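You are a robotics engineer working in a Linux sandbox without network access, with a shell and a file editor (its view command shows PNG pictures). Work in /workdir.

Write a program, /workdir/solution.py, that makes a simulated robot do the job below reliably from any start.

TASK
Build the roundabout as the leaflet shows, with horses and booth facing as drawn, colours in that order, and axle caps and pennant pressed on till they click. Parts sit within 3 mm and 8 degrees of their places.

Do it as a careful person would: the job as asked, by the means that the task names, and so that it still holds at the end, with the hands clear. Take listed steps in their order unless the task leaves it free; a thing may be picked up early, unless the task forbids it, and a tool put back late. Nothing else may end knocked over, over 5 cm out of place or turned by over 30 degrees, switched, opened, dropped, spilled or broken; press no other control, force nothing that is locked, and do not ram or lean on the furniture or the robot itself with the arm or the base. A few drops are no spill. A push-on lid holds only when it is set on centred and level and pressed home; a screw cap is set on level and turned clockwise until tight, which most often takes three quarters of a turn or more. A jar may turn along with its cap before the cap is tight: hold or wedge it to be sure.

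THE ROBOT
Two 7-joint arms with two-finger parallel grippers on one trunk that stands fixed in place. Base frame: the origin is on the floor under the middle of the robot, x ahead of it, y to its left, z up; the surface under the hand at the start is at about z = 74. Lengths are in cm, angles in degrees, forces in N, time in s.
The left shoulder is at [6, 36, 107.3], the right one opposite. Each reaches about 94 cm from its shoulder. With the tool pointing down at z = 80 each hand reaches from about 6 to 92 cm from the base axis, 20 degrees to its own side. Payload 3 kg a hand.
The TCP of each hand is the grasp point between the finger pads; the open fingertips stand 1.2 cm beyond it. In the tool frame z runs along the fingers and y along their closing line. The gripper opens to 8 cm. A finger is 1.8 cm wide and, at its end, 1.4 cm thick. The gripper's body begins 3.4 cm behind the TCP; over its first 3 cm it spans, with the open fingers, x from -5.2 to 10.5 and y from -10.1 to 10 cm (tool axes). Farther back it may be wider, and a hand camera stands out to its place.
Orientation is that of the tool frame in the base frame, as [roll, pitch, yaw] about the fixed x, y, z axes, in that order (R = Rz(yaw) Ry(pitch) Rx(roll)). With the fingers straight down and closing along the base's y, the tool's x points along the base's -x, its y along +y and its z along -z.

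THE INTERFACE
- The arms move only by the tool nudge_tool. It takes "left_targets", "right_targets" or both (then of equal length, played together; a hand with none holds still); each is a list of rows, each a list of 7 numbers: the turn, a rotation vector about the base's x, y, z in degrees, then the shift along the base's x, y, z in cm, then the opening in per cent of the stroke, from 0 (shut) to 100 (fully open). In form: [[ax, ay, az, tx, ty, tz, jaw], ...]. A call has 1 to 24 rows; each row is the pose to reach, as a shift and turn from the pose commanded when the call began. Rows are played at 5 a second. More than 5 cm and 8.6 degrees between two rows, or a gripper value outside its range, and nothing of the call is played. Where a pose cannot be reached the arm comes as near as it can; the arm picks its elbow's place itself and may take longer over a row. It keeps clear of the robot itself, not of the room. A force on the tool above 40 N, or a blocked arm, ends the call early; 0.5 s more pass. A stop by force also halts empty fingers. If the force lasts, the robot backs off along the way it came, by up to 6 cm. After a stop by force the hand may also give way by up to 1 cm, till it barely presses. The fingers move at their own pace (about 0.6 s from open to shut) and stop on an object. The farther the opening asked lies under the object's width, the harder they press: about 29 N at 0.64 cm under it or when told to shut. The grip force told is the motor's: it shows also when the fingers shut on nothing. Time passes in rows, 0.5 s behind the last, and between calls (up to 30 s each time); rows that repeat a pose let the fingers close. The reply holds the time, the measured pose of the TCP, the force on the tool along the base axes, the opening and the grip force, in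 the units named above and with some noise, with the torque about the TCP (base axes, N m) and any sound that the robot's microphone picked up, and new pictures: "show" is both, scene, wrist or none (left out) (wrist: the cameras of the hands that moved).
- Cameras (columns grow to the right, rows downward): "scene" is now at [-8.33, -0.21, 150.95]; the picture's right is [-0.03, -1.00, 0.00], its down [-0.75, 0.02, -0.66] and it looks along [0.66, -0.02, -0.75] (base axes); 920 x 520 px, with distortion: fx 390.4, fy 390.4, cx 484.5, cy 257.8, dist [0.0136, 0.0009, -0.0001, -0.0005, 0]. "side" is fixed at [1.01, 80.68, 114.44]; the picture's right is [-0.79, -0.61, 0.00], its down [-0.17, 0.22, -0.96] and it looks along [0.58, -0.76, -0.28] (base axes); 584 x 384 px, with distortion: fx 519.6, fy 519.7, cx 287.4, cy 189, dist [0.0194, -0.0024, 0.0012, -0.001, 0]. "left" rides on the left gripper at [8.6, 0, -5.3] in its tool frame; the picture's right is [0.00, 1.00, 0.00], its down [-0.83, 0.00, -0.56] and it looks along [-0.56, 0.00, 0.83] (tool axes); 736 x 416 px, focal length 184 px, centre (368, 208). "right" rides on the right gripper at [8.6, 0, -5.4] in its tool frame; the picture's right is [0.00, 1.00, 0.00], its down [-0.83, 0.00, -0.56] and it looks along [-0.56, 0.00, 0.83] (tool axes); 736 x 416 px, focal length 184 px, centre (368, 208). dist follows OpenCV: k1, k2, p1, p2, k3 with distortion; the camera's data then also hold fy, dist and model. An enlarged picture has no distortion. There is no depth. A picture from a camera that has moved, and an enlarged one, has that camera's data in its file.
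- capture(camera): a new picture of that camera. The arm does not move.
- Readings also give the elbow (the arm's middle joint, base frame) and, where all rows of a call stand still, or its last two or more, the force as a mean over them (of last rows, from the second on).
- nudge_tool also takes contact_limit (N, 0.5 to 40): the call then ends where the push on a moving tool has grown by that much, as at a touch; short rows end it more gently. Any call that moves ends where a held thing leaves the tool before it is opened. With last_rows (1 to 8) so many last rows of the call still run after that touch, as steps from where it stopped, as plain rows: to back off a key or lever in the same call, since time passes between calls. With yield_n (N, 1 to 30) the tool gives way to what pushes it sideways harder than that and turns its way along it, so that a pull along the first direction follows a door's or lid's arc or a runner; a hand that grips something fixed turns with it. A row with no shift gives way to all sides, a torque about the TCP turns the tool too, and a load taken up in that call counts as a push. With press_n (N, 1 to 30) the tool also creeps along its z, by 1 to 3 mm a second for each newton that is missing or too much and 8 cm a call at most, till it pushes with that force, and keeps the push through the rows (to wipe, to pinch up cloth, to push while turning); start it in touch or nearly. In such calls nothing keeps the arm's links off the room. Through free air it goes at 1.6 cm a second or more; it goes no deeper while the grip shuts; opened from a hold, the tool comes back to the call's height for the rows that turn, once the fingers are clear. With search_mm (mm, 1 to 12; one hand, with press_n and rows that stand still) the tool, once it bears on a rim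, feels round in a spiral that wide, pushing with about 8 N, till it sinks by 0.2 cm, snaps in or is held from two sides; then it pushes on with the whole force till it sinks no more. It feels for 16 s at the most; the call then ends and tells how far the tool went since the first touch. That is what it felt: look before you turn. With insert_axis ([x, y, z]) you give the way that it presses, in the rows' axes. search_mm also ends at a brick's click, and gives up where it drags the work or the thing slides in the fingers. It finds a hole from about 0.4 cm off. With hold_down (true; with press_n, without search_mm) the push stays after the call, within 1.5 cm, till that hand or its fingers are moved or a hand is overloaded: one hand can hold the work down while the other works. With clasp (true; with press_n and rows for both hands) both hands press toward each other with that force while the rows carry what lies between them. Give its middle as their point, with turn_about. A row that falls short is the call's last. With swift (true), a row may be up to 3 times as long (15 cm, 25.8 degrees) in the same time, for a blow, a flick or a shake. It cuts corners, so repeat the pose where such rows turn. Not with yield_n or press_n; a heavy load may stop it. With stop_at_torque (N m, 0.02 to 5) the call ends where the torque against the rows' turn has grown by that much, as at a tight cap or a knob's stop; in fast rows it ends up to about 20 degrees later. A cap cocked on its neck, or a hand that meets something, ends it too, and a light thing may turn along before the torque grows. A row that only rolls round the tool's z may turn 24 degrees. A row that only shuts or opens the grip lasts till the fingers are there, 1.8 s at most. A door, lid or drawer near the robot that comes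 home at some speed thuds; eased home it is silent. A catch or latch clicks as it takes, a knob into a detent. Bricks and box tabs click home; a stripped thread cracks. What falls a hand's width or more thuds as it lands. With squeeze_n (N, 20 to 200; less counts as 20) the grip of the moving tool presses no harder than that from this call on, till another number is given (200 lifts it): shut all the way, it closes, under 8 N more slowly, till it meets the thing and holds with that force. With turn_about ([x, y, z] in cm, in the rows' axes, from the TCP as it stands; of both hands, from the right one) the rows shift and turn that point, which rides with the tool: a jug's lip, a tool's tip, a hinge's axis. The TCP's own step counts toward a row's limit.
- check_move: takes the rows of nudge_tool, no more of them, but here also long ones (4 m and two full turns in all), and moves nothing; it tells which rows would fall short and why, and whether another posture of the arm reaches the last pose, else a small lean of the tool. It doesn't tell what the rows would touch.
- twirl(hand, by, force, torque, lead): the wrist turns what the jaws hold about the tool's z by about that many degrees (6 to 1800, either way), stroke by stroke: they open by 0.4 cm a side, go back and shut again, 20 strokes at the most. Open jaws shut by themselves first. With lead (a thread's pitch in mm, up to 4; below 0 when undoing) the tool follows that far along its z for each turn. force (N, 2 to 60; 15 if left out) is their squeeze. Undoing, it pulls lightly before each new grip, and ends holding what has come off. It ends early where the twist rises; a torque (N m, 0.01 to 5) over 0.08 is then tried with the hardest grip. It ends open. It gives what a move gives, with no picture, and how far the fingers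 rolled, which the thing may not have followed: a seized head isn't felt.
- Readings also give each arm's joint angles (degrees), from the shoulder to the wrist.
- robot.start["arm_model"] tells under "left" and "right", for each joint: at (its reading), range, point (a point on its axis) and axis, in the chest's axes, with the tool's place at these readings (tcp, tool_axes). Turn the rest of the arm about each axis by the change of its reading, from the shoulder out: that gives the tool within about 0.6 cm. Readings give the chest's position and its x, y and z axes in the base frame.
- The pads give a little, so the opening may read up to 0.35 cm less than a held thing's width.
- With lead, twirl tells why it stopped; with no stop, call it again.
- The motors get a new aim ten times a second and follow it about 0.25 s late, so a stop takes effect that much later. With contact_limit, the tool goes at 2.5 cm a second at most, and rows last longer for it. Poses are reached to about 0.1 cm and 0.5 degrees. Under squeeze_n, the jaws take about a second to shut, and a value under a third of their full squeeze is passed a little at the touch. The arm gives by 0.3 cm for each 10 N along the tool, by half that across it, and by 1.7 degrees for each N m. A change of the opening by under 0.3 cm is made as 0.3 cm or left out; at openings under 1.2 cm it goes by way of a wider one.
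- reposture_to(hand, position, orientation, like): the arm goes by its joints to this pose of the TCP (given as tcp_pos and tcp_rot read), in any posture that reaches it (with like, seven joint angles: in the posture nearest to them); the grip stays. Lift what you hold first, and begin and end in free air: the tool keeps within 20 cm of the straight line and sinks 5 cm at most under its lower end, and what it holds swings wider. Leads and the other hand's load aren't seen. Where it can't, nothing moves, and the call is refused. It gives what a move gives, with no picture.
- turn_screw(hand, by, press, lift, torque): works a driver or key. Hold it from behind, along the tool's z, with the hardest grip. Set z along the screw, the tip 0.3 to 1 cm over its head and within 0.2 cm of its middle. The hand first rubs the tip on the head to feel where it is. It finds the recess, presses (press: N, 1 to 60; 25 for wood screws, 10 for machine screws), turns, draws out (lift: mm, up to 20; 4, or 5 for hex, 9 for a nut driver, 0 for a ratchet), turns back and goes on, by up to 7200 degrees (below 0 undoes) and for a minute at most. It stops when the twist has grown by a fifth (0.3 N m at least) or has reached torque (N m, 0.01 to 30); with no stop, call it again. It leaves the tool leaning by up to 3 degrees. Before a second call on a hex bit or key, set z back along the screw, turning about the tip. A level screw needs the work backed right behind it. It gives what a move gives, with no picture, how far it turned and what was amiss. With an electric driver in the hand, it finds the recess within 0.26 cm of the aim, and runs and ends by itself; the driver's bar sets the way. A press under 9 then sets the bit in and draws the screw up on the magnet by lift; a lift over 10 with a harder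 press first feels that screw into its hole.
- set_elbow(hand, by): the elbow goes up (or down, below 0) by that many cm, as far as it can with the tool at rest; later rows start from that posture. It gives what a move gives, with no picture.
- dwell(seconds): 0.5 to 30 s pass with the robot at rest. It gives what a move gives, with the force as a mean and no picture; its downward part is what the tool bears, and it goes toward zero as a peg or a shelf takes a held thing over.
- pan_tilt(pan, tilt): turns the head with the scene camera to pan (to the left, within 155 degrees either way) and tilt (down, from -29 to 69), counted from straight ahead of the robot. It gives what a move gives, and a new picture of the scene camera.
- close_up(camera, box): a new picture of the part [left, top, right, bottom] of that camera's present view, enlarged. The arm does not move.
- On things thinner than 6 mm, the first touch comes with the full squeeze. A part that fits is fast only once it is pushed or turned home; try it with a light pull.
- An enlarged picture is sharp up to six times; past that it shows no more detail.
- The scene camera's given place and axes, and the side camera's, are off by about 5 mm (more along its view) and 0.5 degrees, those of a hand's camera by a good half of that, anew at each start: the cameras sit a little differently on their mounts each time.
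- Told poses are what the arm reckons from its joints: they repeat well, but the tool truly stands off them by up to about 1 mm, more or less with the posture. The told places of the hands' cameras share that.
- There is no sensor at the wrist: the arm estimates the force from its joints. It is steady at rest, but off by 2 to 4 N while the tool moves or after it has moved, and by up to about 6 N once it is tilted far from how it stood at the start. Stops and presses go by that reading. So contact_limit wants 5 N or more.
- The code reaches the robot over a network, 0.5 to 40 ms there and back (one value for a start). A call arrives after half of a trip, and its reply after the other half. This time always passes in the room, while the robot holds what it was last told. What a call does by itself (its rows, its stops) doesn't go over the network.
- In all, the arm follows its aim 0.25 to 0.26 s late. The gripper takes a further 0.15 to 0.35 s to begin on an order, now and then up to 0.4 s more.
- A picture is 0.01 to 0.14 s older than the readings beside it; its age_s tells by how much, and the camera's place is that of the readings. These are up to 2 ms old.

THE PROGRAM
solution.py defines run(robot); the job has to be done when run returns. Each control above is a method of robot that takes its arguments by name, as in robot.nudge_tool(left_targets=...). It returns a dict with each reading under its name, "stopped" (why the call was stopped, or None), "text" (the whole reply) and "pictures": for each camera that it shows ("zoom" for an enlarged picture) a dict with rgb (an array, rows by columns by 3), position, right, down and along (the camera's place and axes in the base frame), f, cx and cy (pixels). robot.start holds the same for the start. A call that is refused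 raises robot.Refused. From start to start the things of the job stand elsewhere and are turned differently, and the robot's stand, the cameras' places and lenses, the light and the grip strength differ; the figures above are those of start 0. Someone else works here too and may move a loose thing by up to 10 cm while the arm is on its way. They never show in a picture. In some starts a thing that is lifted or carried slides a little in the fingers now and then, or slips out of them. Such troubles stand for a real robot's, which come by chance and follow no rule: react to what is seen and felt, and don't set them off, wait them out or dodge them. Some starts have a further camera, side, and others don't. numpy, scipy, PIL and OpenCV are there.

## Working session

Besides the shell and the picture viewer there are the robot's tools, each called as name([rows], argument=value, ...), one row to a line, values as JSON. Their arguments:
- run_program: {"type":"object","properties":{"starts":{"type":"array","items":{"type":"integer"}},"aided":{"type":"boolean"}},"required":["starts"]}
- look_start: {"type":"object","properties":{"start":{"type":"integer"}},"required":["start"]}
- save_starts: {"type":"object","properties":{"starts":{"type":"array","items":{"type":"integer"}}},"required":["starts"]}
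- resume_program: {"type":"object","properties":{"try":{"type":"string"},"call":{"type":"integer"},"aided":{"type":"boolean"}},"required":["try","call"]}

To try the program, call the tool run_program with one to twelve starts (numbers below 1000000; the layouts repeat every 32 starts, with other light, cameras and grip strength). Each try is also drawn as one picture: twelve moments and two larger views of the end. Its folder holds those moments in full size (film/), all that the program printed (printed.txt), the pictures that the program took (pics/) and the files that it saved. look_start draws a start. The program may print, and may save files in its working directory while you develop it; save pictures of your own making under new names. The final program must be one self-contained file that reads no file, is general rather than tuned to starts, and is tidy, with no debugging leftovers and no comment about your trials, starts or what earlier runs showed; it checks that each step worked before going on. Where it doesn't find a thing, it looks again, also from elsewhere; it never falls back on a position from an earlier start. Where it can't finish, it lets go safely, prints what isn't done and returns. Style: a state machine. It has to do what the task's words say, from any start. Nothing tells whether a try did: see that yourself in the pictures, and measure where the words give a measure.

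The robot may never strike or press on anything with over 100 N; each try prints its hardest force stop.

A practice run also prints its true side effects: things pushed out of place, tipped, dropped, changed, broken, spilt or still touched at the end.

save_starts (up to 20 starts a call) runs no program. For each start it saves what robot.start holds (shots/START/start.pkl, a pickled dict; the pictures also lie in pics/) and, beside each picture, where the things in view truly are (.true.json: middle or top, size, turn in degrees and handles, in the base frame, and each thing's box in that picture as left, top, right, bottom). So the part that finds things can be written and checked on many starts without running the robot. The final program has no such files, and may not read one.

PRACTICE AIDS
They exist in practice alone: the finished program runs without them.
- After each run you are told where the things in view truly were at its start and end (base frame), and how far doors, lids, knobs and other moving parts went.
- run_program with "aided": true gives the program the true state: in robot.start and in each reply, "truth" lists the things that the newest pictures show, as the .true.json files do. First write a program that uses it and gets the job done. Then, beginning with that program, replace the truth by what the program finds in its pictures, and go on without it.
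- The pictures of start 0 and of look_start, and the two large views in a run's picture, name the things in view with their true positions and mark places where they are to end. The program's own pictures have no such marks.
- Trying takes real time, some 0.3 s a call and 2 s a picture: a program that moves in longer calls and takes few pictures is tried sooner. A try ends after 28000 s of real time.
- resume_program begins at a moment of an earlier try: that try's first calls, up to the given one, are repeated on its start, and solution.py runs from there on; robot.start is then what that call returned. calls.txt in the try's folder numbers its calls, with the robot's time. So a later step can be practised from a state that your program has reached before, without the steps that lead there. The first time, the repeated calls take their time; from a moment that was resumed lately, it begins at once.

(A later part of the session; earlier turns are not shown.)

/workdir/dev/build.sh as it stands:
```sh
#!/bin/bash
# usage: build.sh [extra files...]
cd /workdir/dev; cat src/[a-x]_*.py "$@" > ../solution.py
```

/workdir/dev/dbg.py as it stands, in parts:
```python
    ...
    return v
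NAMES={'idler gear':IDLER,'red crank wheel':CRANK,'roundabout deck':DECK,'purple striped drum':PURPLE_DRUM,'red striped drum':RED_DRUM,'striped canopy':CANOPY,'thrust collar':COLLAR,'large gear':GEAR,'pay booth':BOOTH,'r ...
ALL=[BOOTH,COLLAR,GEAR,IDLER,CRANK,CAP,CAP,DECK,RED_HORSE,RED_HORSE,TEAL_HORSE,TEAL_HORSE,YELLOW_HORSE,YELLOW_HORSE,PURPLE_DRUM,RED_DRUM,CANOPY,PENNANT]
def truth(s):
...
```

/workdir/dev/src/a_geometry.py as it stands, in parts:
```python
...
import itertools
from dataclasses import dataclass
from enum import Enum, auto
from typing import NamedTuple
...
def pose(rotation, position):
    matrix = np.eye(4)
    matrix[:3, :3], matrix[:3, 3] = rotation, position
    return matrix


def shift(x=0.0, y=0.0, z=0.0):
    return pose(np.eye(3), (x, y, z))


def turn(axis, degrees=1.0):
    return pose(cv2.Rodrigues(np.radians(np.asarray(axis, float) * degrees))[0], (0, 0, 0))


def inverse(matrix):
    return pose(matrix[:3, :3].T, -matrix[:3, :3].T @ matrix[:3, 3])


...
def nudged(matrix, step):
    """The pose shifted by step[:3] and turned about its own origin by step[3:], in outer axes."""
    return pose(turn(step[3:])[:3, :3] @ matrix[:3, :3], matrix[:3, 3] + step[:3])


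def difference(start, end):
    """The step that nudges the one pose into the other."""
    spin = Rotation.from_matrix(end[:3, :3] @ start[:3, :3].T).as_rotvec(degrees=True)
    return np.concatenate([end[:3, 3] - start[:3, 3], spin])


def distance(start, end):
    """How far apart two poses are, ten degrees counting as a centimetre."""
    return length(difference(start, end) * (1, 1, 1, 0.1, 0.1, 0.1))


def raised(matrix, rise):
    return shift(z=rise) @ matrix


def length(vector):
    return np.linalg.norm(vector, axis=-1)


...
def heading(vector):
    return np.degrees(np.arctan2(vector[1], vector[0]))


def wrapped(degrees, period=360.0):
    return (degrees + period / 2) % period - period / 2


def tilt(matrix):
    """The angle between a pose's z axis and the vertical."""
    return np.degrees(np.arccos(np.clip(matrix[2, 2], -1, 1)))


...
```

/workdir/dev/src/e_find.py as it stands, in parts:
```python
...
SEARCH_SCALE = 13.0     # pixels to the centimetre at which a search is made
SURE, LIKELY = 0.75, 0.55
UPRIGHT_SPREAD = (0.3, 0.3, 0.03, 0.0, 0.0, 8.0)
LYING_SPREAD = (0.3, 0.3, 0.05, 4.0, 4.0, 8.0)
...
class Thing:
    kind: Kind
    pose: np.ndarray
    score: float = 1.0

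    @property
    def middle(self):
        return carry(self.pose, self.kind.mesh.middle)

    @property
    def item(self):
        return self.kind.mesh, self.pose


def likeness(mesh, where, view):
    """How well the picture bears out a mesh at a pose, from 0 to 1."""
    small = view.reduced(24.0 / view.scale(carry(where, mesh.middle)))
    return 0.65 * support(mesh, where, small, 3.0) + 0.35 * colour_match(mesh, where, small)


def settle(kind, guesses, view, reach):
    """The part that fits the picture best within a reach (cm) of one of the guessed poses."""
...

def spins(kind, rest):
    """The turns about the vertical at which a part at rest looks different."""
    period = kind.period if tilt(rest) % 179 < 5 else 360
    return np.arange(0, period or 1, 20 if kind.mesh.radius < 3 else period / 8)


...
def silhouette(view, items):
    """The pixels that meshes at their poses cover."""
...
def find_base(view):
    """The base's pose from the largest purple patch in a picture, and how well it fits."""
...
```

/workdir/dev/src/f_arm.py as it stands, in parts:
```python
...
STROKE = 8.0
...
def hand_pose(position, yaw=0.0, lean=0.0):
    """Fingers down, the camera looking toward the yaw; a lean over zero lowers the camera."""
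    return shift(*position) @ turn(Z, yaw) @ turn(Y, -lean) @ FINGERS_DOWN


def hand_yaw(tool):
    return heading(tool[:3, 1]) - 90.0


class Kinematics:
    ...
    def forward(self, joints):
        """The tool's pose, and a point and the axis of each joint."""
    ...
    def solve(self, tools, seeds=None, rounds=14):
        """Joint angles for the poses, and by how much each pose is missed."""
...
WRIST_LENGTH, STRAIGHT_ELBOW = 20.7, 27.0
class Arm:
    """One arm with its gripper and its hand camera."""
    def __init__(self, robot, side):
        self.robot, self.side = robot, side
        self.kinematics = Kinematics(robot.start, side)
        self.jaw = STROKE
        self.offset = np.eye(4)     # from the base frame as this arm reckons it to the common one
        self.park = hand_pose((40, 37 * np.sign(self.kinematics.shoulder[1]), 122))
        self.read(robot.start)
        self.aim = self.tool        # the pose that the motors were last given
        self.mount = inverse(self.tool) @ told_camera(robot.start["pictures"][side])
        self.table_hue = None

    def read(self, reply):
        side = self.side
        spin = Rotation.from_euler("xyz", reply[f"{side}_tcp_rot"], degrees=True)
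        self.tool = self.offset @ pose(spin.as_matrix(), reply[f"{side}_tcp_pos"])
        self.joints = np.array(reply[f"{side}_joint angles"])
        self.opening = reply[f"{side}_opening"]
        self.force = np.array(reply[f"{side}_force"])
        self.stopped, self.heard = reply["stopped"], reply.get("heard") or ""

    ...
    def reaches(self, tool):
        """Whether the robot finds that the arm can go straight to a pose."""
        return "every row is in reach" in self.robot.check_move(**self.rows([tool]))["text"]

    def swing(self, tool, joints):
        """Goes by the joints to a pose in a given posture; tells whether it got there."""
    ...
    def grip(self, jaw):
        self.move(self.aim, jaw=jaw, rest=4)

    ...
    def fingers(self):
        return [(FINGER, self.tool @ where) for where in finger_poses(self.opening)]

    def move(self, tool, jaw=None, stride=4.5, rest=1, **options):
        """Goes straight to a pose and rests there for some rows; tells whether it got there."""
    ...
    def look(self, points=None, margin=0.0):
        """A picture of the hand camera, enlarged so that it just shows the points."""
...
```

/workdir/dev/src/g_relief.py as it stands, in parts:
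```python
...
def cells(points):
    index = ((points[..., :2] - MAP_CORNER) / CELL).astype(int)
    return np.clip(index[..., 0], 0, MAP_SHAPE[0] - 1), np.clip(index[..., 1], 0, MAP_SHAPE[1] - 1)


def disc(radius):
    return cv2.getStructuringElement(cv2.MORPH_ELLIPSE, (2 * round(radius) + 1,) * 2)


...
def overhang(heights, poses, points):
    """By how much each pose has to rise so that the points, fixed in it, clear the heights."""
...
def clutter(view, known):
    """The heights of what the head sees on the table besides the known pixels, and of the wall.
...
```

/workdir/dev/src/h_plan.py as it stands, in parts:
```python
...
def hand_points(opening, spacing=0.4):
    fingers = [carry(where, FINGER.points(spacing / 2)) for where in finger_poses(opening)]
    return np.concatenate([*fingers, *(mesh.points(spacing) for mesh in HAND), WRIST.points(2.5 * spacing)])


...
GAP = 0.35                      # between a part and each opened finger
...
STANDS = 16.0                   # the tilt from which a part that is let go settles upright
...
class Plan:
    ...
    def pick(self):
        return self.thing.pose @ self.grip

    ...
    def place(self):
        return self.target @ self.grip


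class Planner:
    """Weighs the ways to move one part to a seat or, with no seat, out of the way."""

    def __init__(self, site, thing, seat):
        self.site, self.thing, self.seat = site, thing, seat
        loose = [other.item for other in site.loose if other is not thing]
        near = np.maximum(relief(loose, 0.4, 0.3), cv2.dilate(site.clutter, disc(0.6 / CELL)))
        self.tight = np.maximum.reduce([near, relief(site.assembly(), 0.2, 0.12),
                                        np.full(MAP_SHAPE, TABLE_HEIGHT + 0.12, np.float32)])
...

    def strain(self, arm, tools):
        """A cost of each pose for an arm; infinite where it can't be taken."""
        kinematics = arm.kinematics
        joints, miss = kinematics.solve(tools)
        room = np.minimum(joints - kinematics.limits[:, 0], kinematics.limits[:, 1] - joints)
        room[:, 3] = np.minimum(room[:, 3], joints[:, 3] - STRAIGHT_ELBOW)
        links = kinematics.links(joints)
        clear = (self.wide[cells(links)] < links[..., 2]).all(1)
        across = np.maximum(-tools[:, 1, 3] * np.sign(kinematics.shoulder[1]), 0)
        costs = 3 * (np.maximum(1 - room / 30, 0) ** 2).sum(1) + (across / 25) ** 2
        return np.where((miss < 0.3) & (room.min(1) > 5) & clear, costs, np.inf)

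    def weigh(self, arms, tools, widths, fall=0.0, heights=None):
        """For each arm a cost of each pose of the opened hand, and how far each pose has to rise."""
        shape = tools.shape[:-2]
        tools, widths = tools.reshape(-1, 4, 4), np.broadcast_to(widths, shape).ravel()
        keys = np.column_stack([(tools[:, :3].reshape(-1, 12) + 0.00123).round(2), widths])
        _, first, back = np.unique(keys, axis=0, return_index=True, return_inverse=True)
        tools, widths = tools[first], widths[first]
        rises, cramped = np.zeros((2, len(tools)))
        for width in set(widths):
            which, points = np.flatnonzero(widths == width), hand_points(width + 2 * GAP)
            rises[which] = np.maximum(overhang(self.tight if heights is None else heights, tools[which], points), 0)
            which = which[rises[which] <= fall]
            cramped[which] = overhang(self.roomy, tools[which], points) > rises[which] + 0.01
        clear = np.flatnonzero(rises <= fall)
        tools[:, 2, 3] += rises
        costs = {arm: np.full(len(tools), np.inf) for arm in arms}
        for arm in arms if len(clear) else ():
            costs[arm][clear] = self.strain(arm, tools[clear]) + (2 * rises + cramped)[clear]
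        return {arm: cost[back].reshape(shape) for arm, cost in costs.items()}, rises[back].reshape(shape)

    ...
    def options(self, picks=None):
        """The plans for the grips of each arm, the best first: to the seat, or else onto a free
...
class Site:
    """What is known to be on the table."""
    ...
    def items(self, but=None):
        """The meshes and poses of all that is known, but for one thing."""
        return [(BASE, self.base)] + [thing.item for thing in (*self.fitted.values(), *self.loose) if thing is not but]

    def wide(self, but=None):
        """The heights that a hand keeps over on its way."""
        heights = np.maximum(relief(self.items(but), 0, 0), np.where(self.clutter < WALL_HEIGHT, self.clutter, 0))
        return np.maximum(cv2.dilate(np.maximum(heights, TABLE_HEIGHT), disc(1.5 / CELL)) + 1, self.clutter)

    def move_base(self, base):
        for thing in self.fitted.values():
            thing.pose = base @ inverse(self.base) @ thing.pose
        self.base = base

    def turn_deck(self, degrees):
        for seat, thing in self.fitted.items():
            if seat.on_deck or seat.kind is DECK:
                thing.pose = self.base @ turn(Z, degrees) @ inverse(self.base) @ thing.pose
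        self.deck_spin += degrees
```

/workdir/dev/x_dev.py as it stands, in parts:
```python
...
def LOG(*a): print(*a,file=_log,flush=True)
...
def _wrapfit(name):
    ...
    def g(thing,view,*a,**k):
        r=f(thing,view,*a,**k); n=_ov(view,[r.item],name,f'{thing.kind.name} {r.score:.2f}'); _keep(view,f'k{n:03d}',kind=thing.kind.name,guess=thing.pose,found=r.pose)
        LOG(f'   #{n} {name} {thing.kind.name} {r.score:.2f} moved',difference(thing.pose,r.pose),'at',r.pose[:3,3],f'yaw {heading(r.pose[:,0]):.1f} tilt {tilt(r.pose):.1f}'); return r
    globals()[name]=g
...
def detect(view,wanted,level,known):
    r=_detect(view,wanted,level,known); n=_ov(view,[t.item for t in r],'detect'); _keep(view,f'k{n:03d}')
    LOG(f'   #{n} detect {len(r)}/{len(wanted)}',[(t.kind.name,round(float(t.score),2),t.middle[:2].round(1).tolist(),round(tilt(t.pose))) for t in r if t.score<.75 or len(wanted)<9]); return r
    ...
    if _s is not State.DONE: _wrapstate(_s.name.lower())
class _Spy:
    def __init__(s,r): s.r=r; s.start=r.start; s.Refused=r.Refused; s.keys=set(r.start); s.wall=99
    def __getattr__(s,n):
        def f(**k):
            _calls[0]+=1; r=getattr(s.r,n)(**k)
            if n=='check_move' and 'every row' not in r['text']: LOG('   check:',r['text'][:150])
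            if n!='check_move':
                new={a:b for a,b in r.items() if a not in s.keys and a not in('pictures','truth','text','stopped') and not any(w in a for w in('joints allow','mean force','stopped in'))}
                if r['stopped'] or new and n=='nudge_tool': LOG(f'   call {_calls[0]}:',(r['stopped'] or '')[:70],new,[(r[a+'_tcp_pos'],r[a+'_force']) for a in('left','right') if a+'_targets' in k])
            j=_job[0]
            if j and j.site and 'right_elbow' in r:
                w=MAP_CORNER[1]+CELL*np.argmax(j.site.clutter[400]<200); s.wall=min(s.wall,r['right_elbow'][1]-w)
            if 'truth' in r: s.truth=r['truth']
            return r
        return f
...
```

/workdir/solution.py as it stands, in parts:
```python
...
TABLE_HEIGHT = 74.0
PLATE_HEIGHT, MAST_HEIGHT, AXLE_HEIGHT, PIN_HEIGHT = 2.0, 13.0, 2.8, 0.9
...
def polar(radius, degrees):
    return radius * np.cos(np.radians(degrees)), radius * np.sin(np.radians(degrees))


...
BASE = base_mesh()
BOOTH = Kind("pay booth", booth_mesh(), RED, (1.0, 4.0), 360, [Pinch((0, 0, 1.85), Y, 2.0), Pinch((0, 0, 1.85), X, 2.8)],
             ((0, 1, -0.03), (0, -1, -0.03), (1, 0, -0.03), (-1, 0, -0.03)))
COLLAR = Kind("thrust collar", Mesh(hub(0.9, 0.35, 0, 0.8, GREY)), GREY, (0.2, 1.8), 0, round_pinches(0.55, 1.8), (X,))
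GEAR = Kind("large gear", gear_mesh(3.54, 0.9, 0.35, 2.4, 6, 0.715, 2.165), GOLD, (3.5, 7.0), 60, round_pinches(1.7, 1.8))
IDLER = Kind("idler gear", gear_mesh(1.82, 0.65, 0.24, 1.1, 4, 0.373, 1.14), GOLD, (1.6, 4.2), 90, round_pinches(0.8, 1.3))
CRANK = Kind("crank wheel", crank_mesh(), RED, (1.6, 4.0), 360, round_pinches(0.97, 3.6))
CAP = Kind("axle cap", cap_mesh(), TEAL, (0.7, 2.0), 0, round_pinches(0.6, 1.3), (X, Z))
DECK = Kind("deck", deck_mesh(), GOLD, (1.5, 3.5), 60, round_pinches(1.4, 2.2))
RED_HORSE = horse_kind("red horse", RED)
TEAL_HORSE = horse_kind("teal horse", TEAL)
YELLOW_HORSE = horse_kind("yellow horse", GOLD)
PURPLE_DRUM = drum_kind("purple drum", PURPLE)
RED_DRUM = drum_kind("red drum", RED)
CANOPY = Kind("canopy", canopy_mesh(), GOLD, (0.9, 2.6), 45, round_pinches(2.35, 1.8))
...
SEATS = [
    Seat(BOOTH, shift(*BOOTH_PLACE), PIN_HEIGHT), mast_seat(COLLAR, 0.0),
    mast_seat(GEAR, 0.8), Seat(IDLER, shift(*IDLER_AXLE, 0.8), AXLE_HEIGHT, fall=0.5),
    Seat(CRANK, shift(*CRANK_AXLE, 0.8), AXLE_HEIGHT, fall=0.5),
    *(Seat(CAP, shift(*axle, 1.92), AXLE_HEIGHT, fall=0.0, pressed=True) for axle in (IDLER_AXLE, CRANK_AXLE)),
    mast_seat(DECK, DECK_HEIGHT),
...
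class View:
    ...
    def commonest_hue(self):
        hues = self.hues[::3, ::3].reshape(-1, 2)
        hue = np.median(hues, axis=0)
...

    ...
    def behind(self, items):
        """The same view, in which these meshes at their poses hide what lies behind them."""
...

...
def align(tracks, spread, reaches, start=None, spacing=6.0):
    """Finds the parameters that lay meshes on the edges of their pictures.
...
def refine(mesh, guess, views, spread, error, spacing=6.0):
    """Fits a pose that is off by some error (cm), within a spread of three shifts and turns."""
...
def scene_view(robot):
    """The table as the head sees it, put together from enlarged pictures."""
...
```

```bash
cd /workdir/dev; python - <<'E'
p='src/h_plan.py'; s=open(p).read()
a=s.index('    def strain(self'); b=s.index('    def weigh(self')
s=s[:a]+s[b:]
s=s.replace('''class Planner:''','''def strain(arm, tools, heights):
    """A cost of each pose for an arm that keeps over some heights; infinite where it can't be taken."""
    kinematics = arm.kinematics
    joints, miss = kinematics.solve(tools)
    room = np.minimum(joints - kinematics.limits[:, 0], kinematics.limits[:, 1] - joints)
    room[:, 3] = np.minimum(room[:, 3], joints[:, 3] - STRAIGHT_ELBOW)
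    links = kinematics.links(joints)
    clear = (heights[cells(links)] < links[..., 2]).all(1)
    across = np.maximum(-tools[:, 1, 3] * np.sign(kinematics.shoulder[1]), 0)
    costs = 3 * (np.maximum(1 - room / 30, 0) ** 2).sum(1) + (across / 25) ** 2
    return np.where((miss < 0.3) & (room.min(1) > 5) & clear, costs, np.inf)


class Planner:''')
s=s.replace("self.strain(arm, tools[clear])","strain(arm, tools[clear], self.wide)")
open(p,'w').write(s)

p='src/e_find.py'; s=open(p).read()
s=s.replace('''    score: float = 1.0

''','''    score: float = 1.0
    faced: bool = False     # whether a close view has told its front from its back

''')
s=s.replace('''def spins(kind, rest):''','''def relocate(thing, view, reach):
    """The thing as a closer view shows it, within a reach (cm) of where it was believed to be."""
    kind, about = thing.kind, shift(*thing.middle)

    def best(*angles):
        return settle(kind, [about @ turn(Z, angle) @ inverse(about) @ thing.pose for angle in angles], view, reach)

    if kind.period != 360 and tilt(thing.pose) < 20:
        return replace(best(0), faced=True)
    kept, flipped = best(0, -20, 20), best(180, 160, 200)
    lead = kept.score - flipped.score
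    return replace(flipped if lead < -CLEAR_LEAD else kept, faced=thing.faced or abs(lead) > CLEAR_LEAD)


def refit(thing, view):
    """A held thing as a view shows it."""
    mesh = thing.kind.mesh
    where = refine(mesh, thing.pose, [view], (0.12, 0.12, 0.06, 2, 2, 3 * bool(thing.kind.period)), 0.12)
    return Thing(thing.kind, where, likeness(mesh, where, view))


def spins(kind, rest):''')
s=s.replace("SURE, LIKELY = 0.75, 0.55\n","SURE, LIKELY, CLEAR_LEAD = 0.75, 0.55, 0.04\n")
open(p,'w').write(s)
p='src/a_geometry.py'; s=open(p).read()
s=s.replace("import dataclass\n","import dataclass, replace\n")
open(p,'w').write(s)
E
cat > src/j_job.py <<'E'


# ---------------------------------------------------------------------------------------------
# The job
# ---------------------------------------------------------------------------------------------

class State(Enum):
    SURVEY = auto()
    CALIBRATE = auto()
    REHEARSE = auto()
    CHOOSE = auto()
    SEARCH = auto()
    APPROACH = auto()
    GRASP = auto()
    CARRY = auto()
    LOWER = auto()
    PRESS = auto()
    RELEASE = auto()
    CHECK = auto()
    INSPECT = auto()
    RETREAT = auto()
    DONE = auto()


TOUCH = 5.0             # N
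HOVER = 0.5             # between a part and the tip of its pin while it is lined up
HEADROOM = 2.0          # that a travelling hand keeps over the heights
DITHER = [(0, 0), (0, 0)] + [polar(0.12, angle) for angle in (0, 180, 90, 270)]
DECK_SEAT = next(seat for seat in SEATS if seat.kind is DECK)


def flights(arm, goal, heights, points):
    """Ways to a pose, the lowest first: where to rise to, where to swing to and in which posture."""
    kinematics, lowest = arm.kinematics, min(arm.aim[2, 3], goal[2, 3])
    postures = np.array([arm.joints, kinematics.solve([goal])[0][0]])
    for level in np.arange(lowest, max(lowest, 118) + 1, 2.0):
        ends = [raised(tool, max(level - tool[2, 3], 0)) for tool in (arm.aim, goal)]
        postures, misses = kinematics.solve(ends, postures, rounds=5)
        path = np.linspace(*postures, 40)
        links = kinematics.links(path)
        if (misses.max() < 0.3 and (heights[cells(links)] < links[..., 2]).all()
                and overhang(heights, kinematics.forward(path)[0], points).max() < -HEADROOM):
            yield *ends, postures[1]


class Job:
    """The state machine: each state is a method that returns the next state."""

    def __init__(self, robot):
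        self.robot = robot
        self.arms = [Arm(robot, side) for side in ("left", "right")]
        self.site = self.head = self.head_fix = self.explained = None
        self.seat = self.plan = self.held = self.origin = self.last_seen = None
        self.errands, self.barred = [], []
        self.tries = collections.Counter()

    def run(self):
        state = State.SURVEY
        while state is not State.DONE:
            state = getattr(self, state.name.lower())()

    def fail(self, reason):
        print("Giving up:", reason)
        return State.RETREAT

    def exhausted(self, what, limit):
        """Counts a try at something for the present seat; tells whether there were too many."""
        self.tries[what, self.seat] += 1
        return self.tries[what, self.seat] > limit

    # Moving

    def body(self, arm):
        """Points on a hand and on what it holds, in the tool frame."""
        points = hand_points(round(max(arm.jaw, arm.opening), 1), 1.0)
        if self.held and arm is self.plan.arm:
            points = np.concatenate([points, carry(inverse(self.plan.grip), self.held.kind.mesh.points(0.6))])
        return points

    def hovering(self, arm, tool, least=0.0):
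        """The pose raised until the hand is over all that stands near."""
        return raised(tool, max(overhang(self.site.wide(self.held), [tool], self.body(arm))[0], least))

    def fly(self, arm, goal):
        """Takes a hand up, over all that is in the way, and down to a pose."""
        ways = flights(arm, goal, self.site.wide(self.held), self.body(arm))
        for start, end, posture in itertools.islice(ways, 0, 9, 4):
            if arm.move(start, rest=0) and arm.swing(end, posture):
                return distance(end, goal) < 0.05 or arm.move(goal, stride=2.5)
        return False

    def travel(self, arm, goal):
        """Parks the other hand and brings this one to a pose, if need be by way of open space."""
        self.park([other for other in self.arms if other is not arm and goal is not arm.park])
        hub = (48, arm.park[1, 3] / 2, 100)
        return self.fly(arm, goal) or all(
            self.fly(arm, stop) for stop in (pose(arm.aim[:3, :3], hub), pose(goal[:3, :3], hub), goal))

    def park(self, arms):
        for arm in arms:
            if distance(arm.tool, arm.park) > 1:
                self.travel(arm, arm.park)

    def visit(self, point, yaws):
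        """Brings a hand over a point, its camera looking toward one of the yaws; gives its arm."""
        heights, choices = self.site.wide(), []
        for arm in self.arms:
            tools = np.array([self.hovering(arm, hand_pose(point, yaw)) for yaw in yaws])
            costs = strain(arm, tools, heights) + (tools[:, 2, 3] - point[2]) / 4 + distance(arm.tool, tools[0]) / 40
            choices += [(cost, arm, tool) for cost, tool in zip(costs, tools) if np.isfinite(cost)]
        choices.sort(key=lambda choice: choice[0])
        return next((arm for _, arm, tool in choices[:3] if self.travel(arm, tool)), None)

    # Looking

    def head_view(self):
        self.park(self.arms)
        view = scene_view(self.robot)
        view.camera = view.camera @ self.head_fix
        return view

    def look_at(self, arm, thing, margin):
        """An enlarged view of a thing, in which the fingers and all other things can hide it."""
        view = arm.look(carry(thing.pose, thing.kind.mesh.vertices), margin)
        return view.behind(self.site.items(thing) + arm.fingers)

    def sight(self, arm, thing):
        """Measures where a loose thing lies, or forgets it if it is not there; tells which."""
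        seen = relocate(thing, self.look_at(arm, thing, 1.5), 1.0)
        if seen.score < LIKELY:
            self.forget(thing)
        else:
            thing.pose, thing.faced = seen.pose, seen.faced
        return thing in self.site.loose

    def forget(self, thing):
        self.site.loose.remove(thing)
        self.last_seen = thing.middle

    def note_found(self, things):
        """Adds loose parts to what is known, so that they no longer count as clutter."""
        self.site.loose += things
        self.explained |= cv2.dilate(silhouette(self.head, [thing.item for thing in things]), disc(8)) > 0
        self.site.clutter = clutter(self.head, self.explained)

    def missing(self):
        """The kinds of the parts that are neither fitted nor known to lie somewhere."""
        wanted = collections.Counter(seat.kind for seat in SEATS if seat not in self.site.fitted)
        return list((wanted - collections.Counter(thing.kind for thing in self.site.loose)).elements())

    def still_held(self):
        """Measures how the part sits in the fingers; tells whether it is there."""
        plan, thing = self.plan, self.held
        arm = plan.arm
        thing.pose = arm.tool @ inverse(plan.grip)
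        if arm.opening < 0.4 * plan.width:
            return False
        seen = refit(thing, self.look_at(arm, thing, 0.8))
        if seen.score > LIKELY:
            thing.pose, plan.grip = seen.pose, inverse(seen.pose) @ arm.tool
        return True

    def measure_seat(self):
        """Finds the base or the deck with the hand camera, and moves the plan's target along."""
        plan, site = self.plan, self.site
        before = site.where(plan.seat)
        deck = site.fitted[DECK_SEAT] if plan.seat.on_deck else None
        mesh, where = deck.item if deck else (BASE, site.base)
        view = plan.arm.look([before[:3, 3], plan.thing.middle], 5.0)
        view = view.behind([item for item in site.items() if item[0] is not mesh] + plan.arm.fingers)
        step = difference(where, refine(mesh, where, [view], (0.1, 0.1, 0.01, 0, 0, 3.0 if deck else 0.5), 0.2))
        site.move_base(nudged(site.base, step * (1, 1, 0, 0, 0, not deck)))
        site.turn_deck(step[5] if deck else 0.0)
        plan.target = site.where(plan.seat) @ inverse(before) @ plan.target

    # Choosing

    def adopt(self, plans):
        """Takes the best of the plans whose poses have not been found out of reach."""
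        def allowed(plan):
            return not any(arm is plan.arm and min(distance(tool, plan.pick), distance(tool, plan.place)) < 2.5
                           for arm, tool in self.barred)

        plan = next(filter(allowed, sorted(plans, key=lambda plan: plan.cost)), None)
        self.plan = plan or self.plan
        return bool(plan)

    def put_back(self):
        """Changes the plan so that the held part goes back to where it was taken from."""
        self.plan = replace(self.plan, target=self.origin @ inverse(self.plan.grip), seated=False)
        return State.CARRY

    def lost(self):
        """The part has left the fingers: it has to be found again."""
        print(f"The {self.held.kind.name} slipped out of the fingers.")
        self.forget(self.held)
        self.held = None
        return State.SEARCH

    # States

    def survey(self):
        """Finds the base with the head camera."""
        for arm in self.arms:
            arm.move(raised(arm.tool, max(108 - arm.tool[2, 3], 0)), rest=0)
            arm.move(arm.park)
        self.head = scene_view(self.robot)
        base, score = find_base(self.head)
        if score < 0.5:
            return self.fail("the base is not in sight") if self.exhausted("survey", 2) else State.SURVEY
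        self.explained = cv2.dilate(silhouette(self.head, [(BASE, base)]), disc(8)) > 0
        self.head_fix = inverse(base) @ self.head.camera
        level = shift(*base[:2, 3], TABLE_HEIGHT + PLATE_HEIGHT) @ turn(Z, heading(base[:, 0]))
        self.site = Site(self.arms, level, clutter(self.head, self.explained))
        return State.CALIBRATE

    def calibrate(self):
        """Finds how the three cameras sit from their views of the base, then finds the parts."""
        site, bases = self.site, []
        middle, plate = carry(site.base, BASE.middle * (1, 1, 0)), carry(site.base, BASE.vertices * (1, 1, 0))
        for arm in self.arms:
            views, bearing = [], arm.kinematics.bearing(middle)
            over = middle + (*polar(-8, bearing), 18 + self.tries["calibrate", None])
            for yaw, lean in ((-75, 0), (0, 18), (75, 0), (0, -18)):
                self.travel(arm, hand_pose(over, bearing + yaw, lean))
                arm.table_hue = arm.table_hue if views else arm.look().commonest_hue()
                views.append(arm.look(plate, 0.5))
            found = calibrate(views, site.base)
            if not found:
                return self.fail("a hand camera doesn't find the base") if self.exhausted("calibrate", 2) else State.CALIBRATE
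            arm.mount = arm.mount @ nudged(np.eye(4), found[0])
            bases.append(found[1])
        spot = np.mean([base[:2, 3] for base in bases], axis=0)
        site.base = shift(*spot, TABLE_HEIGHT + PLATE_HEIGHT) @ turn(Z, heading(sum(bases)[:, 0]))
        for arm, base in zip(self.arms, bases):
            arm.offset = shift(*(site.base - base)[:3, 3])
            arm.tool, arm.aim = arm.offset @ arm.tool, arm.offset @ arm.aim
        told = self.head.camera
        step = align([(BASE, self.head, lambda step: inverse(nudged(told, step)) @ site.base)], [0.5] * 6,
                     (3, 2, 2), difference(told, site.base @ self.head_fix))
        self.head.camera = nudged(told, step)
        self.head_fix = inverse(told) @ self.head.camera
        self.note_found(detect(self.head, self.missing(), TABLE_HEIGHT, site.items()))
        return State.REHEARSE

    def rehearse(self):
        """Finds the parts that the growing model would shut in, to move them out beforehand."""
        future = copy.copy(self.site)
        future.loose, future.fitted = list(future.loose), dict(future.fitted)
        for seat in SEATS:
            things = [thing for thing in future.loose if thing.kind is seat.kind]
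            if things:
                plans = [plan for thing in things for plan in Planner(future, thing, seat).options()[:1]]
                future.loose.remove(min(plans, key=lambda plan: plan.cost).thing if plans else things[0])
                self.errands += [] if plans else things[:1]
            future.fitted[seat] = Thing(seat.kind, future.where(seat))
        return State.CHOOSE

    def choose(self):
        """Picks the next part to move and a plan for it."""
        self.errands = [thing for thing in self.errands if thing in self.site.loose]
        self.seat = next((seat for seat in SEATS if seat not in self.site.fitted), None)
        if not self.seat:
            return State.INSPECT
        if self.exhausted("choose", 16):
            return self.fail(f"the {self.seat.kind.name} would not go on")
        if self.errands:
            if self.adopt(Planner(self.site, self.errands[0], None).options()):
                return State.APPROACH
            self.errands.pop(0)
            return State.CHOOSE
        things = [thing for thing in self.site.loose if thing.kind is self.seat.kind]
        if not things:
            return State.SEARCH
        if self.adopt([plan for thing in things for plan in Planner(self.site, thing, self.seat).options()]):
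            return State.APPROACH
        if self.exhausted("clear the way", 3):
            return self.fail(f"no hand can take the {self.seat.kind.name}")
        others = [other for other in self.site.loose if other is not things[0]]
        self.errands = sorted(others, key=lambda other: length(other.middle - things[0].middle))[:1]
        return State.CHOOSE

    def search(self):
        """Looks for the parts whose places are not known."""
        if self.exhausted("search", 4):
            return self.fail(f"the {self.seat.kind.name} is nowhere to be seen")
        view = self.head_view()
        self.note_found(detect(view, self.missing(), TABLE_HEIGHT, self.site.items()))
        return State.CHOOSE

    def approach(self):
        """Hovers over the part and measures where it lies."""
        plan = self.plan
        arm, thing = plan.arm, plan.thing
        arm.jaw = min(plan.width + 3.5, STROKE)
        if not self.travel(arm, self.hovering(arm, plan.pick, 2.0)) or not arm.reaches(plan.pick):
            self.barred.append((arm, plan.pick))
            return State.CHOOSE
        if not self.sight(arm, thing):
            return State.SEARCH
        if not thing.faced:
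            thing.faced = True
            other = self.visit(thing.middle, hand_yaw(plan.pick) + np.array([-90, 90]))
            return State.CHOOSE if not other or self.sight(other, thing) else State.SEARCH
        plans = Planner(self.site, thing, plan.seat).options()
        for other in plans:
            other.cost -= 2.0 * (other.arm is arm and distance(other.pick, plan.pick) < 1.2)
        if not self.adopt(plans):
            return State.CHOOSE
        if self.plan.arm is arm and distance(self.plan.pick, plan.pick) < 1.5:
            return State.GRASP
        return State.CHOOSE if self.exhausted("approach", 10) else State.APPROACH

    def grasp(self):
        """Goes down round the part, shuts the fingers and lifts it."""
        plan = self.plan
        arm, thing = plan.arm, plan.thing
        above = raised(plan.pick, arm.tool[2, 3] - plan.pick[2, 3])
        arm.move(above, jaw=plan.width + 2 * GAP, rest=4)
        arm.move(plan.pick, stride=0.5, contact_limit=TOUCH)
        if arm.tool[2, 3] - plan.pick[2, 3] < 0.2:
            if arm.stopped:
                arm.move(raised(arm.tool, 0.08))
            arm.grip(0)
        if arm.jaw or not -0.45 < arm.opening - plan.width < 0.25:
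            arm.grip(plan.width + 2 * GAP)
            arm.move(above)
            self.barred += [(arm, plan.pick)] * self.exhausted("grasp", 1)
            return State.CHOOSE
        self.held, self.origin, plan.grip = thing, arm.tool, inverse(thing.pose) @ arm.tool
        arm.move(above, stride=1.5)
        return State.CARRY

    def carry(self):
        """Brings the part over its place and lines it up."""
        plan = self.plan
        arm, seat = plan.arm, plan.seat
        if not self.still_held():
            return self.lost()
        rise = self.site.base[2, 3] + seat.entry + HOVER - plan.target[2, 3] if plan.seated else 1.5
        over = raised(plan.place, rise)
        if distance(arm.tool, over) > 1 and not (self.travel(arm, over) and arm.reaches(plan.place)):
            self.barred.append((arm, plan.place))
            return State.LOWER if self.exhausted("carry", 6) else self.put_back()
        for _ in range(3):
            if not self.still_held():
                return self.lost()
            if plan.seated:
                self.measure_seat()
            over, before = raised(plan.place, rise), arm.tool
            arm.move(over, rest=2)
            if distance(before, over) < 0.15:
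                break
        return State.LOWER

    def lower(self):
        """Lowers the part until it is in its place or meets something."""
        plan = self.plan
        arm, seat, above = plan.arm, plan.seat, plan.arm.aim
        drop = above[2, 3] - plan.place[2, 3]
        if not plan.seated:
            arm.move(raised(above, -drop), stride=0.25, contact_limit=TOUCH)
            return State.RELEASE
        threaded = min(drop, HOVER + 0.8)
        aside = shift(*DITHER[self.tries["thread", seat] % len(DITHER)])
        if aside[:2, 3].any():
            arm.move(aside @ above)
        arm.sounds.clear()
        arm.move(raised(aside @ above, -threaded), stride=0.15, contact_limit=TOUCH)
        if above[2, 3] - arm.tool[2, 3] < min(threaded - 0.25, HOVER + 0.35):
            arm.move(above)
            self.tries["thread", seat] += 1
            return State.CARRY if self.tries["thread", seat] % len(DITHER) else self.put_back()
        if seat.pressed:
            return State.PRESS
        for _ in range(3):
            if arm.tool[2, 3] - plan.place[2, 3] > 0.1:
                arm.move(raised(arm.aim, plan.place[2, 3] - arm.aim[2, 3]), stride=0.45, contact_limit=TOUCH + 1)
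            if arm.tool[2, 3] - (self.site.where(seat) @ plan.grip)[2, 3] < seat.fall:
                break
        return State.RELEASE

    def press(self):
        """Pushes a cap or the pennant home."""
        arm = self.plan.arm
        for force in (16, 24, 30):
            if not arm.sounds:
                arm.move(arm.aim, rest=12, press_n=force, insert_axis=[0, 0, -1])
        return State.RELEASE

    def release(self):
        """Lets go and rises."""
        plan = self.plan
        arm = plan.arm
        if arm.stopped:
            arm.move(raised(arm.tool, 0.05))
        self.held.pose = arm.tool @ inverse(plan.grip)
        arm.grip(arm.opening + 2 * GAP + 0.1)
        self.held = None
        arm.move(self.hovering(arm, arm.aim, 2.0), stride=1.0)
        arm.grip(min(plan.width + 3.5, STROKE))
        return State.CHECK

    def check(self):
        """Sees where the part has come to rest."""
        plan, site = self.plan, self.site
        thing = plan.thing
        if thing in self.errands:
            self.errands.remove(thing)
        if plan.seated:
            thing.pose = shift(*thing.pose[:2, 3], site.where(plan.seat)[2, 3]) @ turn(Z, heading(thing.pose[:, 0]))
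        elif tilt(thing.pose) < STANDS + 5:
            thing.pose = shift(*thing.pose[:2, 3], TABLE_HEIGHT) @ turn(Z, heading(thing.pose[:, 0]))
        if self.sight(plan.arm, thing) and plan.seated and sits(thing, site.where(plan.seat)):
            site.loose.remove(thing)
            site.fitted[plan.seat] = thing
            self.barred = []
            if plan.seat is DECK_SEAT:
                site.deck_spin = wrapped(heading((inverse(site.base) @ thing.pose)[:, 0]), 60)
        return State.CHOOSE

    def inspect(self):
        """Looks the finished model over."""
        return State.RETREAT

    def retreat(self):
        """Parks both hands and tells what is left undone."""
        if self.site:
            self.park(self.arms)
        undone = [seat.kind.name for seat in SEATS if not self.site or seat not in self.site.fitted]
        print("Not fitted: " + ", ".join(undone) if undone else "The roundabout is built.")
        return State.DONE


def sits(thing, place):
    """Whether a thing is well within the tolerance of its place."""
    off = inverse(place) @ thing.pose
    twist = wrapped(heading(off[:, 0]), thing.kind.period) if thing.kind.period else 0.0
    return length(off[:3, 3]) < 0.25 and abs(twist) < 7


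def run(robot):
    Job(robot).run()
E
python - <<'E'
p='/workdir/dev/src/f_arm.py'; s=open(p).read()
s=s.replace('''        self.stopped, self.heard = reply["stopped"], reply.get("heard") or ""''','''        self.stopped = reply["stopped"]
        self.sounds += [reply["heard"]] if reply.get("heard") else []''')
s=s.replace("        self.jaw = STROKE\n","        self.jaw, self.sounds = STROKE, []\n")
open(p,'w').write(s)
p='/workdir/dev/x_dev.py'; s=open(p).read()
s=s.replace("""            if 'truth' in r: s.truth=r['truth']
""","""            if 'truth' in r and j and j.site:
                for t in r['truth']:
                    c=np.array(t['centre']); k=NAMES.get(t['name'])
                    if k and j.site.loose and not any(o.kind is k and length((o.middle-c)[:2])<1.0 or (j.held is o and o.kind is k) for o in [*j.site.loose,*j.site.fitted.values()]) and (t['name'],*c.round()) not in s.said:
                        s.said.add((t['name'],*c.round())); LOG(f'   TRUTH call {_calls[0]}: {t["name"]} at',c,'unknown')
""").replace("s.wall=99","s.wall=99; s.said=set()")
s=s.replace("class _Spy:","""NAMES={'idler gear':IDLER,'red crank wheel':CRANK,'roundabout deck':DECK,'purple striped drum':PURPLE_DRUM,'red striped drum':RED_DRUM,'striped canopy':CANOPY,'thrust collar':COLLAR,'large gear':GEAR,'pay booth':BOOTH,'red horse':RED_HORSE,'teal horse':TEAL_HORSE,'yellow horse':YELLOW_HORSE,'axle cap':CAP}
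class _Spy:""")
s=s.replace("            _calls[0]+=1; r=getattr(s.r,n)(**k)\n","""            _calls[0]+=1
            try: r=getattr(s.r,n)(**k)
            except s.Refused as e: LOG(f'   call {_calls[0]} {n} REFUSED',e,k.get('hand'),np.round(k.get('position',0))); raise
""")
s=s.replace("if r['stopped'] or new and n=='nudge_tool'","if r['stopped'] or new and n in('nudge_tool','reposture_to')")
s=s.replace("""f'yaw {heading(r.pose[:,0]):.1f} tilt {tilt(r.pose):.1f}')""","""f'yaw {heading(r.pose[:,0]):.1f} tilt {tilt(r.pose):.1f}','' if r.faced or name=='refit' else 'UNFACED')""")
open(p,'w').write(s)
E
./build.sh x_dev.py; python -c "
import ast;ast.parse(open('/workdir/solution.py').read())"
```

```text
(no output)
```

run_program(starts=[3], aided=true)

```text
start 3: the program ran to its end; ended at 854 s after 655 calls; force stops 0; side effects: none; picture: runs/020_start3/film.png
truly, at the start (base frame, cm): thrust collar middle [44.5, -11.1, 74.4], turned -14.0 degrees; large gear middle [54.6, 22.3, 75.2], turned 141.0 degrees; idler gear middle [53.0, 1.7, 74.5], turned -167.0 degrees; red crank wheel middle [44.9, -1.1, 75.5], turned 178.0 degrees; pay booth middle [64.6, -11.4, 76.1], turned -164.0 degrees; roundabout deck middle [71.0, 24.9, 75.0], turned 9.0 degrees; red horse middle [65.6, -16.9, 75.9], turned 12.0 degrees; teal horse middle [71.8, -17.2, 75.9], turned -23.0 degrees; yellow horse middle [76.3, 2.6, 75.9], turned 130.0 degrees; red horse middle [50.6, -18.5, 75.9], turned -89.0 degrees; teal horse middle [49.6, 9.6, 75.9], turned 29.0 degrees; yellow horse middle [61.0, -28.5, 75.9], turned 15.0 degrees; purple striped drum middle [75.5, -4.9, 75.1], turned 148.0 degrees; red striped drum middle [68.8, -28.9, 75.1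], turned 51.0 degrees; striped canopy middle [79.4, -37.0, 75.3], turned -82.0 degrees; axle cap middle [56.1, -30.6, 74.5], turned 76.0 degrees
truly, at the end (base frame, cm): thrust collar middle [64.7, 8.0, 76.4], turned 106.0 degrees; large gear middle [64.7, 8.0, 78.0], turned 150.0 degrees; idler gear middle [64.7, 2.6, 77.3], turned -90.0 degrees; red crank wheel middle [64.7, -0.6, 78.3], turned -91.0 degrees; pay booth middle [69.1, -0.2, 78.1], turned -90.0 degrees; roundabout deck middle [64.7, 8.1, 80.2], turned -91.0 degrees; red horse middle [60.1, 8.1, 81.3], turned -90.0 degrees; teal horse middle [62.3, 4.1, 81.3], turned -31.0 degrees; yellow horse middle [62.4, 12.1, 81.3], turned -152.0 degrees; red horse middle [69.3, 8.0, 81.3], turned 89.0 degrees; teal horse middle [67.0, 12.0, 81.3], turned 150.0 degrees; yellow horse middle [67.0, 4.1, 81.3], turned 29.0 degrees; purple striped drum middle [64.7, 8.0, 82.3], turned -150.0 degrees; red striped drum middle [64.7, 8.0, 84.5], turned -90.0 degrees; striped canopy middle [64.7, 8.0, 86.9], turned -45.0 degrees; axle cap middle [64.7, -0.6, 78.5], turned -75.0 degrees
The roundabout is built.
```

```bash
cd /workdir/dev; cat > brief.py <<'E'
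import sys,glob,re
# prints only the unusual lines of run logs
for pat in sys.argv[1:]:
  for run in sorted(glob.glob(f'/workdir/runs/{pat}')):
    print('==',run[14:]); last=''; part=''; n=0
    for l in open(run+'/log.txt'):
        l=l.rstrip(); show=True
        m=re.match(r'\s+#\d+ (relocate|refit) (.*?) ([\d.]+) moved \[(.*?)\]',l)
        if m:
            v=[abs(float(x)) for x in m[4].split()]
            show=float(m[3])<.62 or max(v[:3])>(.35 if m[1]=='relocate' else .2) or max(v[3:])>(8 if m[1]=='relocate' else 3.5)
            l=re.sub(r'\s+',' ',l)
        elif re.match(r'\s+#\d+ seat',l):
            v=[abs(float(x)) for x in l[l.index('[')+1:l.index(']')].split()]; show=max(v[:3])>.15 or v[5]>1.5 or float(l.split()[-1])<.6
        elif re.match(r'\[\d+\] (survey->CAL|calibrate->REH|rehearse->CHOOSE \[\]|approach->GRASP|grasp->CARRY|lower->RELEASE|lower->PRESS|press->|retreat|inspect->RET|search->CHOOSE)',l): show=False
        elif 'choose->APPROACH' in l:
            part=l; show=' table ' in l
        elif "{'heard': 'snap'}" in l: n+=1; show=False
        elif re.match(r'\s+#1 detect 18/18 \[\]',l): show=False
        if show:
            if part and part!=l: print(re.sub(r'\s+',' ',part)[:150].replace('choose->APPROACH','>>'))
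            part=''
            print('  '+re.sub(r'\s+',' ',l.replace('the force on the tool changed by as much','force').replace('stopped in row','stop'))[:int(230)])
    print('  snaps',n)
E
python brief.py 020*
```

```text
== 020_start3
[39] >> pay booth right seat c0.0 w2.0 pick [ 64.51 -11.43 76.31] y15 l-10 place [69.06 -0.37 78.31] y90 l-10 (0.2s)
  [48] approach->CHOOSE (0.8s)
[267] >> red horse left seat c0.9 w1.05 pick [ 65.3 -16.93 76.83] y-166 l-38 place [60.08 8.45 82.23] y90 l-38 (0.2s)
   call 281 reposture_to REFUSED it found no way there; nothing moved left [60. 8. 95.]
   call 283 reposture_to REFUSED it found no way there; nothing moved left [ 60. 8. 103.]
   call 285 reposture_to REFUSED it found no way there; nothing moved left [ 60. 8. 111.]
   call 289 reposture_to REFUSED it found no way there; nothing moved left [ 48. 18. 100.]
   call 291 reposture_to REFUSED it found no way there; nothing moved left [ 48. 18. 108.]
   call 293 reposture_to REFUSED it found no way there; nothing moved left [ 48. 18. 116.]
  [293] carry->CARRY (0.4s)
[327] >> yellow horse right seat c3.8 w1.05 pick [ 60.72 -28.54 76.85] y16 l31 place [66.79 4.08 82.25] y30 l31 (1.0s)
   #64 seat [ 0.05 0.03 0. 0. 0. -0.96] 0.46
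   call 347: stop 8 (right hand): the force on the tool changed by as muc {} [([66.78, 4.04, 82.76], [1.0, 0.6, 1.1])]
  [348] lower->CARRY open 0.92 F [ 0.7 0.6 -1.2] off [-0.07 -0.03 1.22] (0.0s)
   #67 seat [-0.01 -0.04 -0. 0. 0. 0.02] 0.46
   #69 seat [ 0.01 0. -0. 0. 0. -0.11] 0.44
   call 356: stop 9 (right hand): the force on the tool changed by as muc {} [([66.71, 4.06, 82.77], [1.1, -0.1, 0.8])]
  [357] lower->CARRY open 0.92 F [0.2 0.7 0.3] off [-0.09 -0.02 1.19] (0.0s)
   #72 seat [-0. 0.03 -0. 0. 0. 0.2 ] 0.47
   call 363: stop 9 (right hand): the force on the tool changed by as muc {} [([66.89, 4.02, 82.77], [-0.1, 0.3, -0.4])]
  [364] lower->CARRY open 0.92 F [-0.6 1. -0.3] off [-0.01 -0.04 1.18] (0.0s)
   #75 seat [-0.02 0.02 -0. 0. 0. 0.3 ] 0.46
   call 370: stop 7 (right hand): the force on the tool changed by as muc {} [([66.61, 4.04, 82.77], [0.6, 1.5, 1.1])]
  [371] lower->CARRY open 0.92 F [ 1. 1.6 -0.4] off [-0.02 -0.04 1.15] (0.0s)
   #78 seat [ 0.03 -0. -0. 0. 0. 0.05] 0.47
   call 377: stop 7 (right hand): the force on the tool changed by as muc {} [([66.75, 4.18, 82.77], [0.4, 1.0, 1.4])]
  [378] lower->CARRY open 0.92 F [ 0.1 0.2 -0.5] off [-0.03 -0.01 1.14] (0.0s)
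   #81 seat [-0.05 -0.06 -0. 0. 0. 0.17] 0.45
  [388] choose->APPROACH yellow horse left table c7.7 w1.05 pick [76.41 2.44 76.85] y133 l0 place [48.05 -1.91 76.89] y-120 l0 (0.7s)
[481] >> purple drum right seat c0.7 w2.4 pick [75.38 -5.09 75.88] y-109 l-38 place [64.54 8.02 83.08] y-165 l-38 (0.7s)
   call 493 reposture_to REFUSED it found no way there; nothing moved right [65. 8. 96.]
   call 495 reposture_to REFUSED it found no way there; nothing moved right [ 65. 8. 104.]
   call 497 reposture_to REFUSED it found no way there; nothing moved right [ 65. 8. 112.]
   call 501 reposture_to REFUSED it found no way there; nothing moved right [ 48. -18. 100.]
   call 503 reposture_to REFUSED it found no way there; nothing moved right [ 48. -18. 108.]
   call 505 reposture_to REFUSED it found no way there; nothing moved right [ 48. -18. 116.]
  [505] carry->CARRY (0.4s)
[563] >> canopy right seat c0.5 w1.8 pick [ 79.43 -37. 77. ] y53 l0 place [64.67 8. 88.6 ] y-45 l0 (0.5s)
   #121 seat [ 0. -0. 0. 0. 0. 0.] 0.00
  [586] choose->APPROACH pennant left table c11.4 w1.4 pick [ 58.7 -10.31 75.59] y-128 l-46 place [48.56 0.7 75.6 ] y-129 l31 (0.9s)
[609] >> pennant left seat c1.1 w1.4 pick [48.24 0.26 75.35] y-48 l0 place [64.67 8. 89.6 ] y-75 l0 (0.2s)
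   #130 seat [ 0.01 0. 0. 0. 0. -0. ] 0.41
   call 627: stop 7 (left hand): force {} [([64.74, 8.05, 90.34], [-1.3, 0.7, -0.7])]
  [628] lower->CARRY open 1.27 F [-0.2 0.7 -1.5] off [-0.01 0.03 1.24] (0.0s)
   #133 seat [-0. 0. -0. 0. 0. 0.] 0.43
   call 633: stop 7 (left hand): force {} [([64.76, 8.04, 90.37], [-0.6, 1.1, 0.2])]
  [634] lower->CARRY open 1.27 F [ 0.7 1. -0.3] off [-0.13 0.02 1.19] (0.0s)
   #136 seat [-0. -0. 0. 0. 0. 0.] 0.42
   call 640: stop 6 (left hand): force {} [([64.87, 8.06, 90.46], [1.0, -0.4, -0.8])]
  [641] lower->CARRY open 1.29 F [ 1. -0.3 -1.1] off [ 0. -0. 1.25] (0.0s)
   #139 seat [ 0.01 0. -0. 0. 0. -0. ] 0.44
   call 647: stop 9 (left hand): force {} [([64.63, 8.05, 89.88], [0.6, -0.5, 0.5])]
  [653] choose->INSPECT (0.0s)
  elbow-wall 13.800000000000004 cpu 72.250365142
  snaps 3
```

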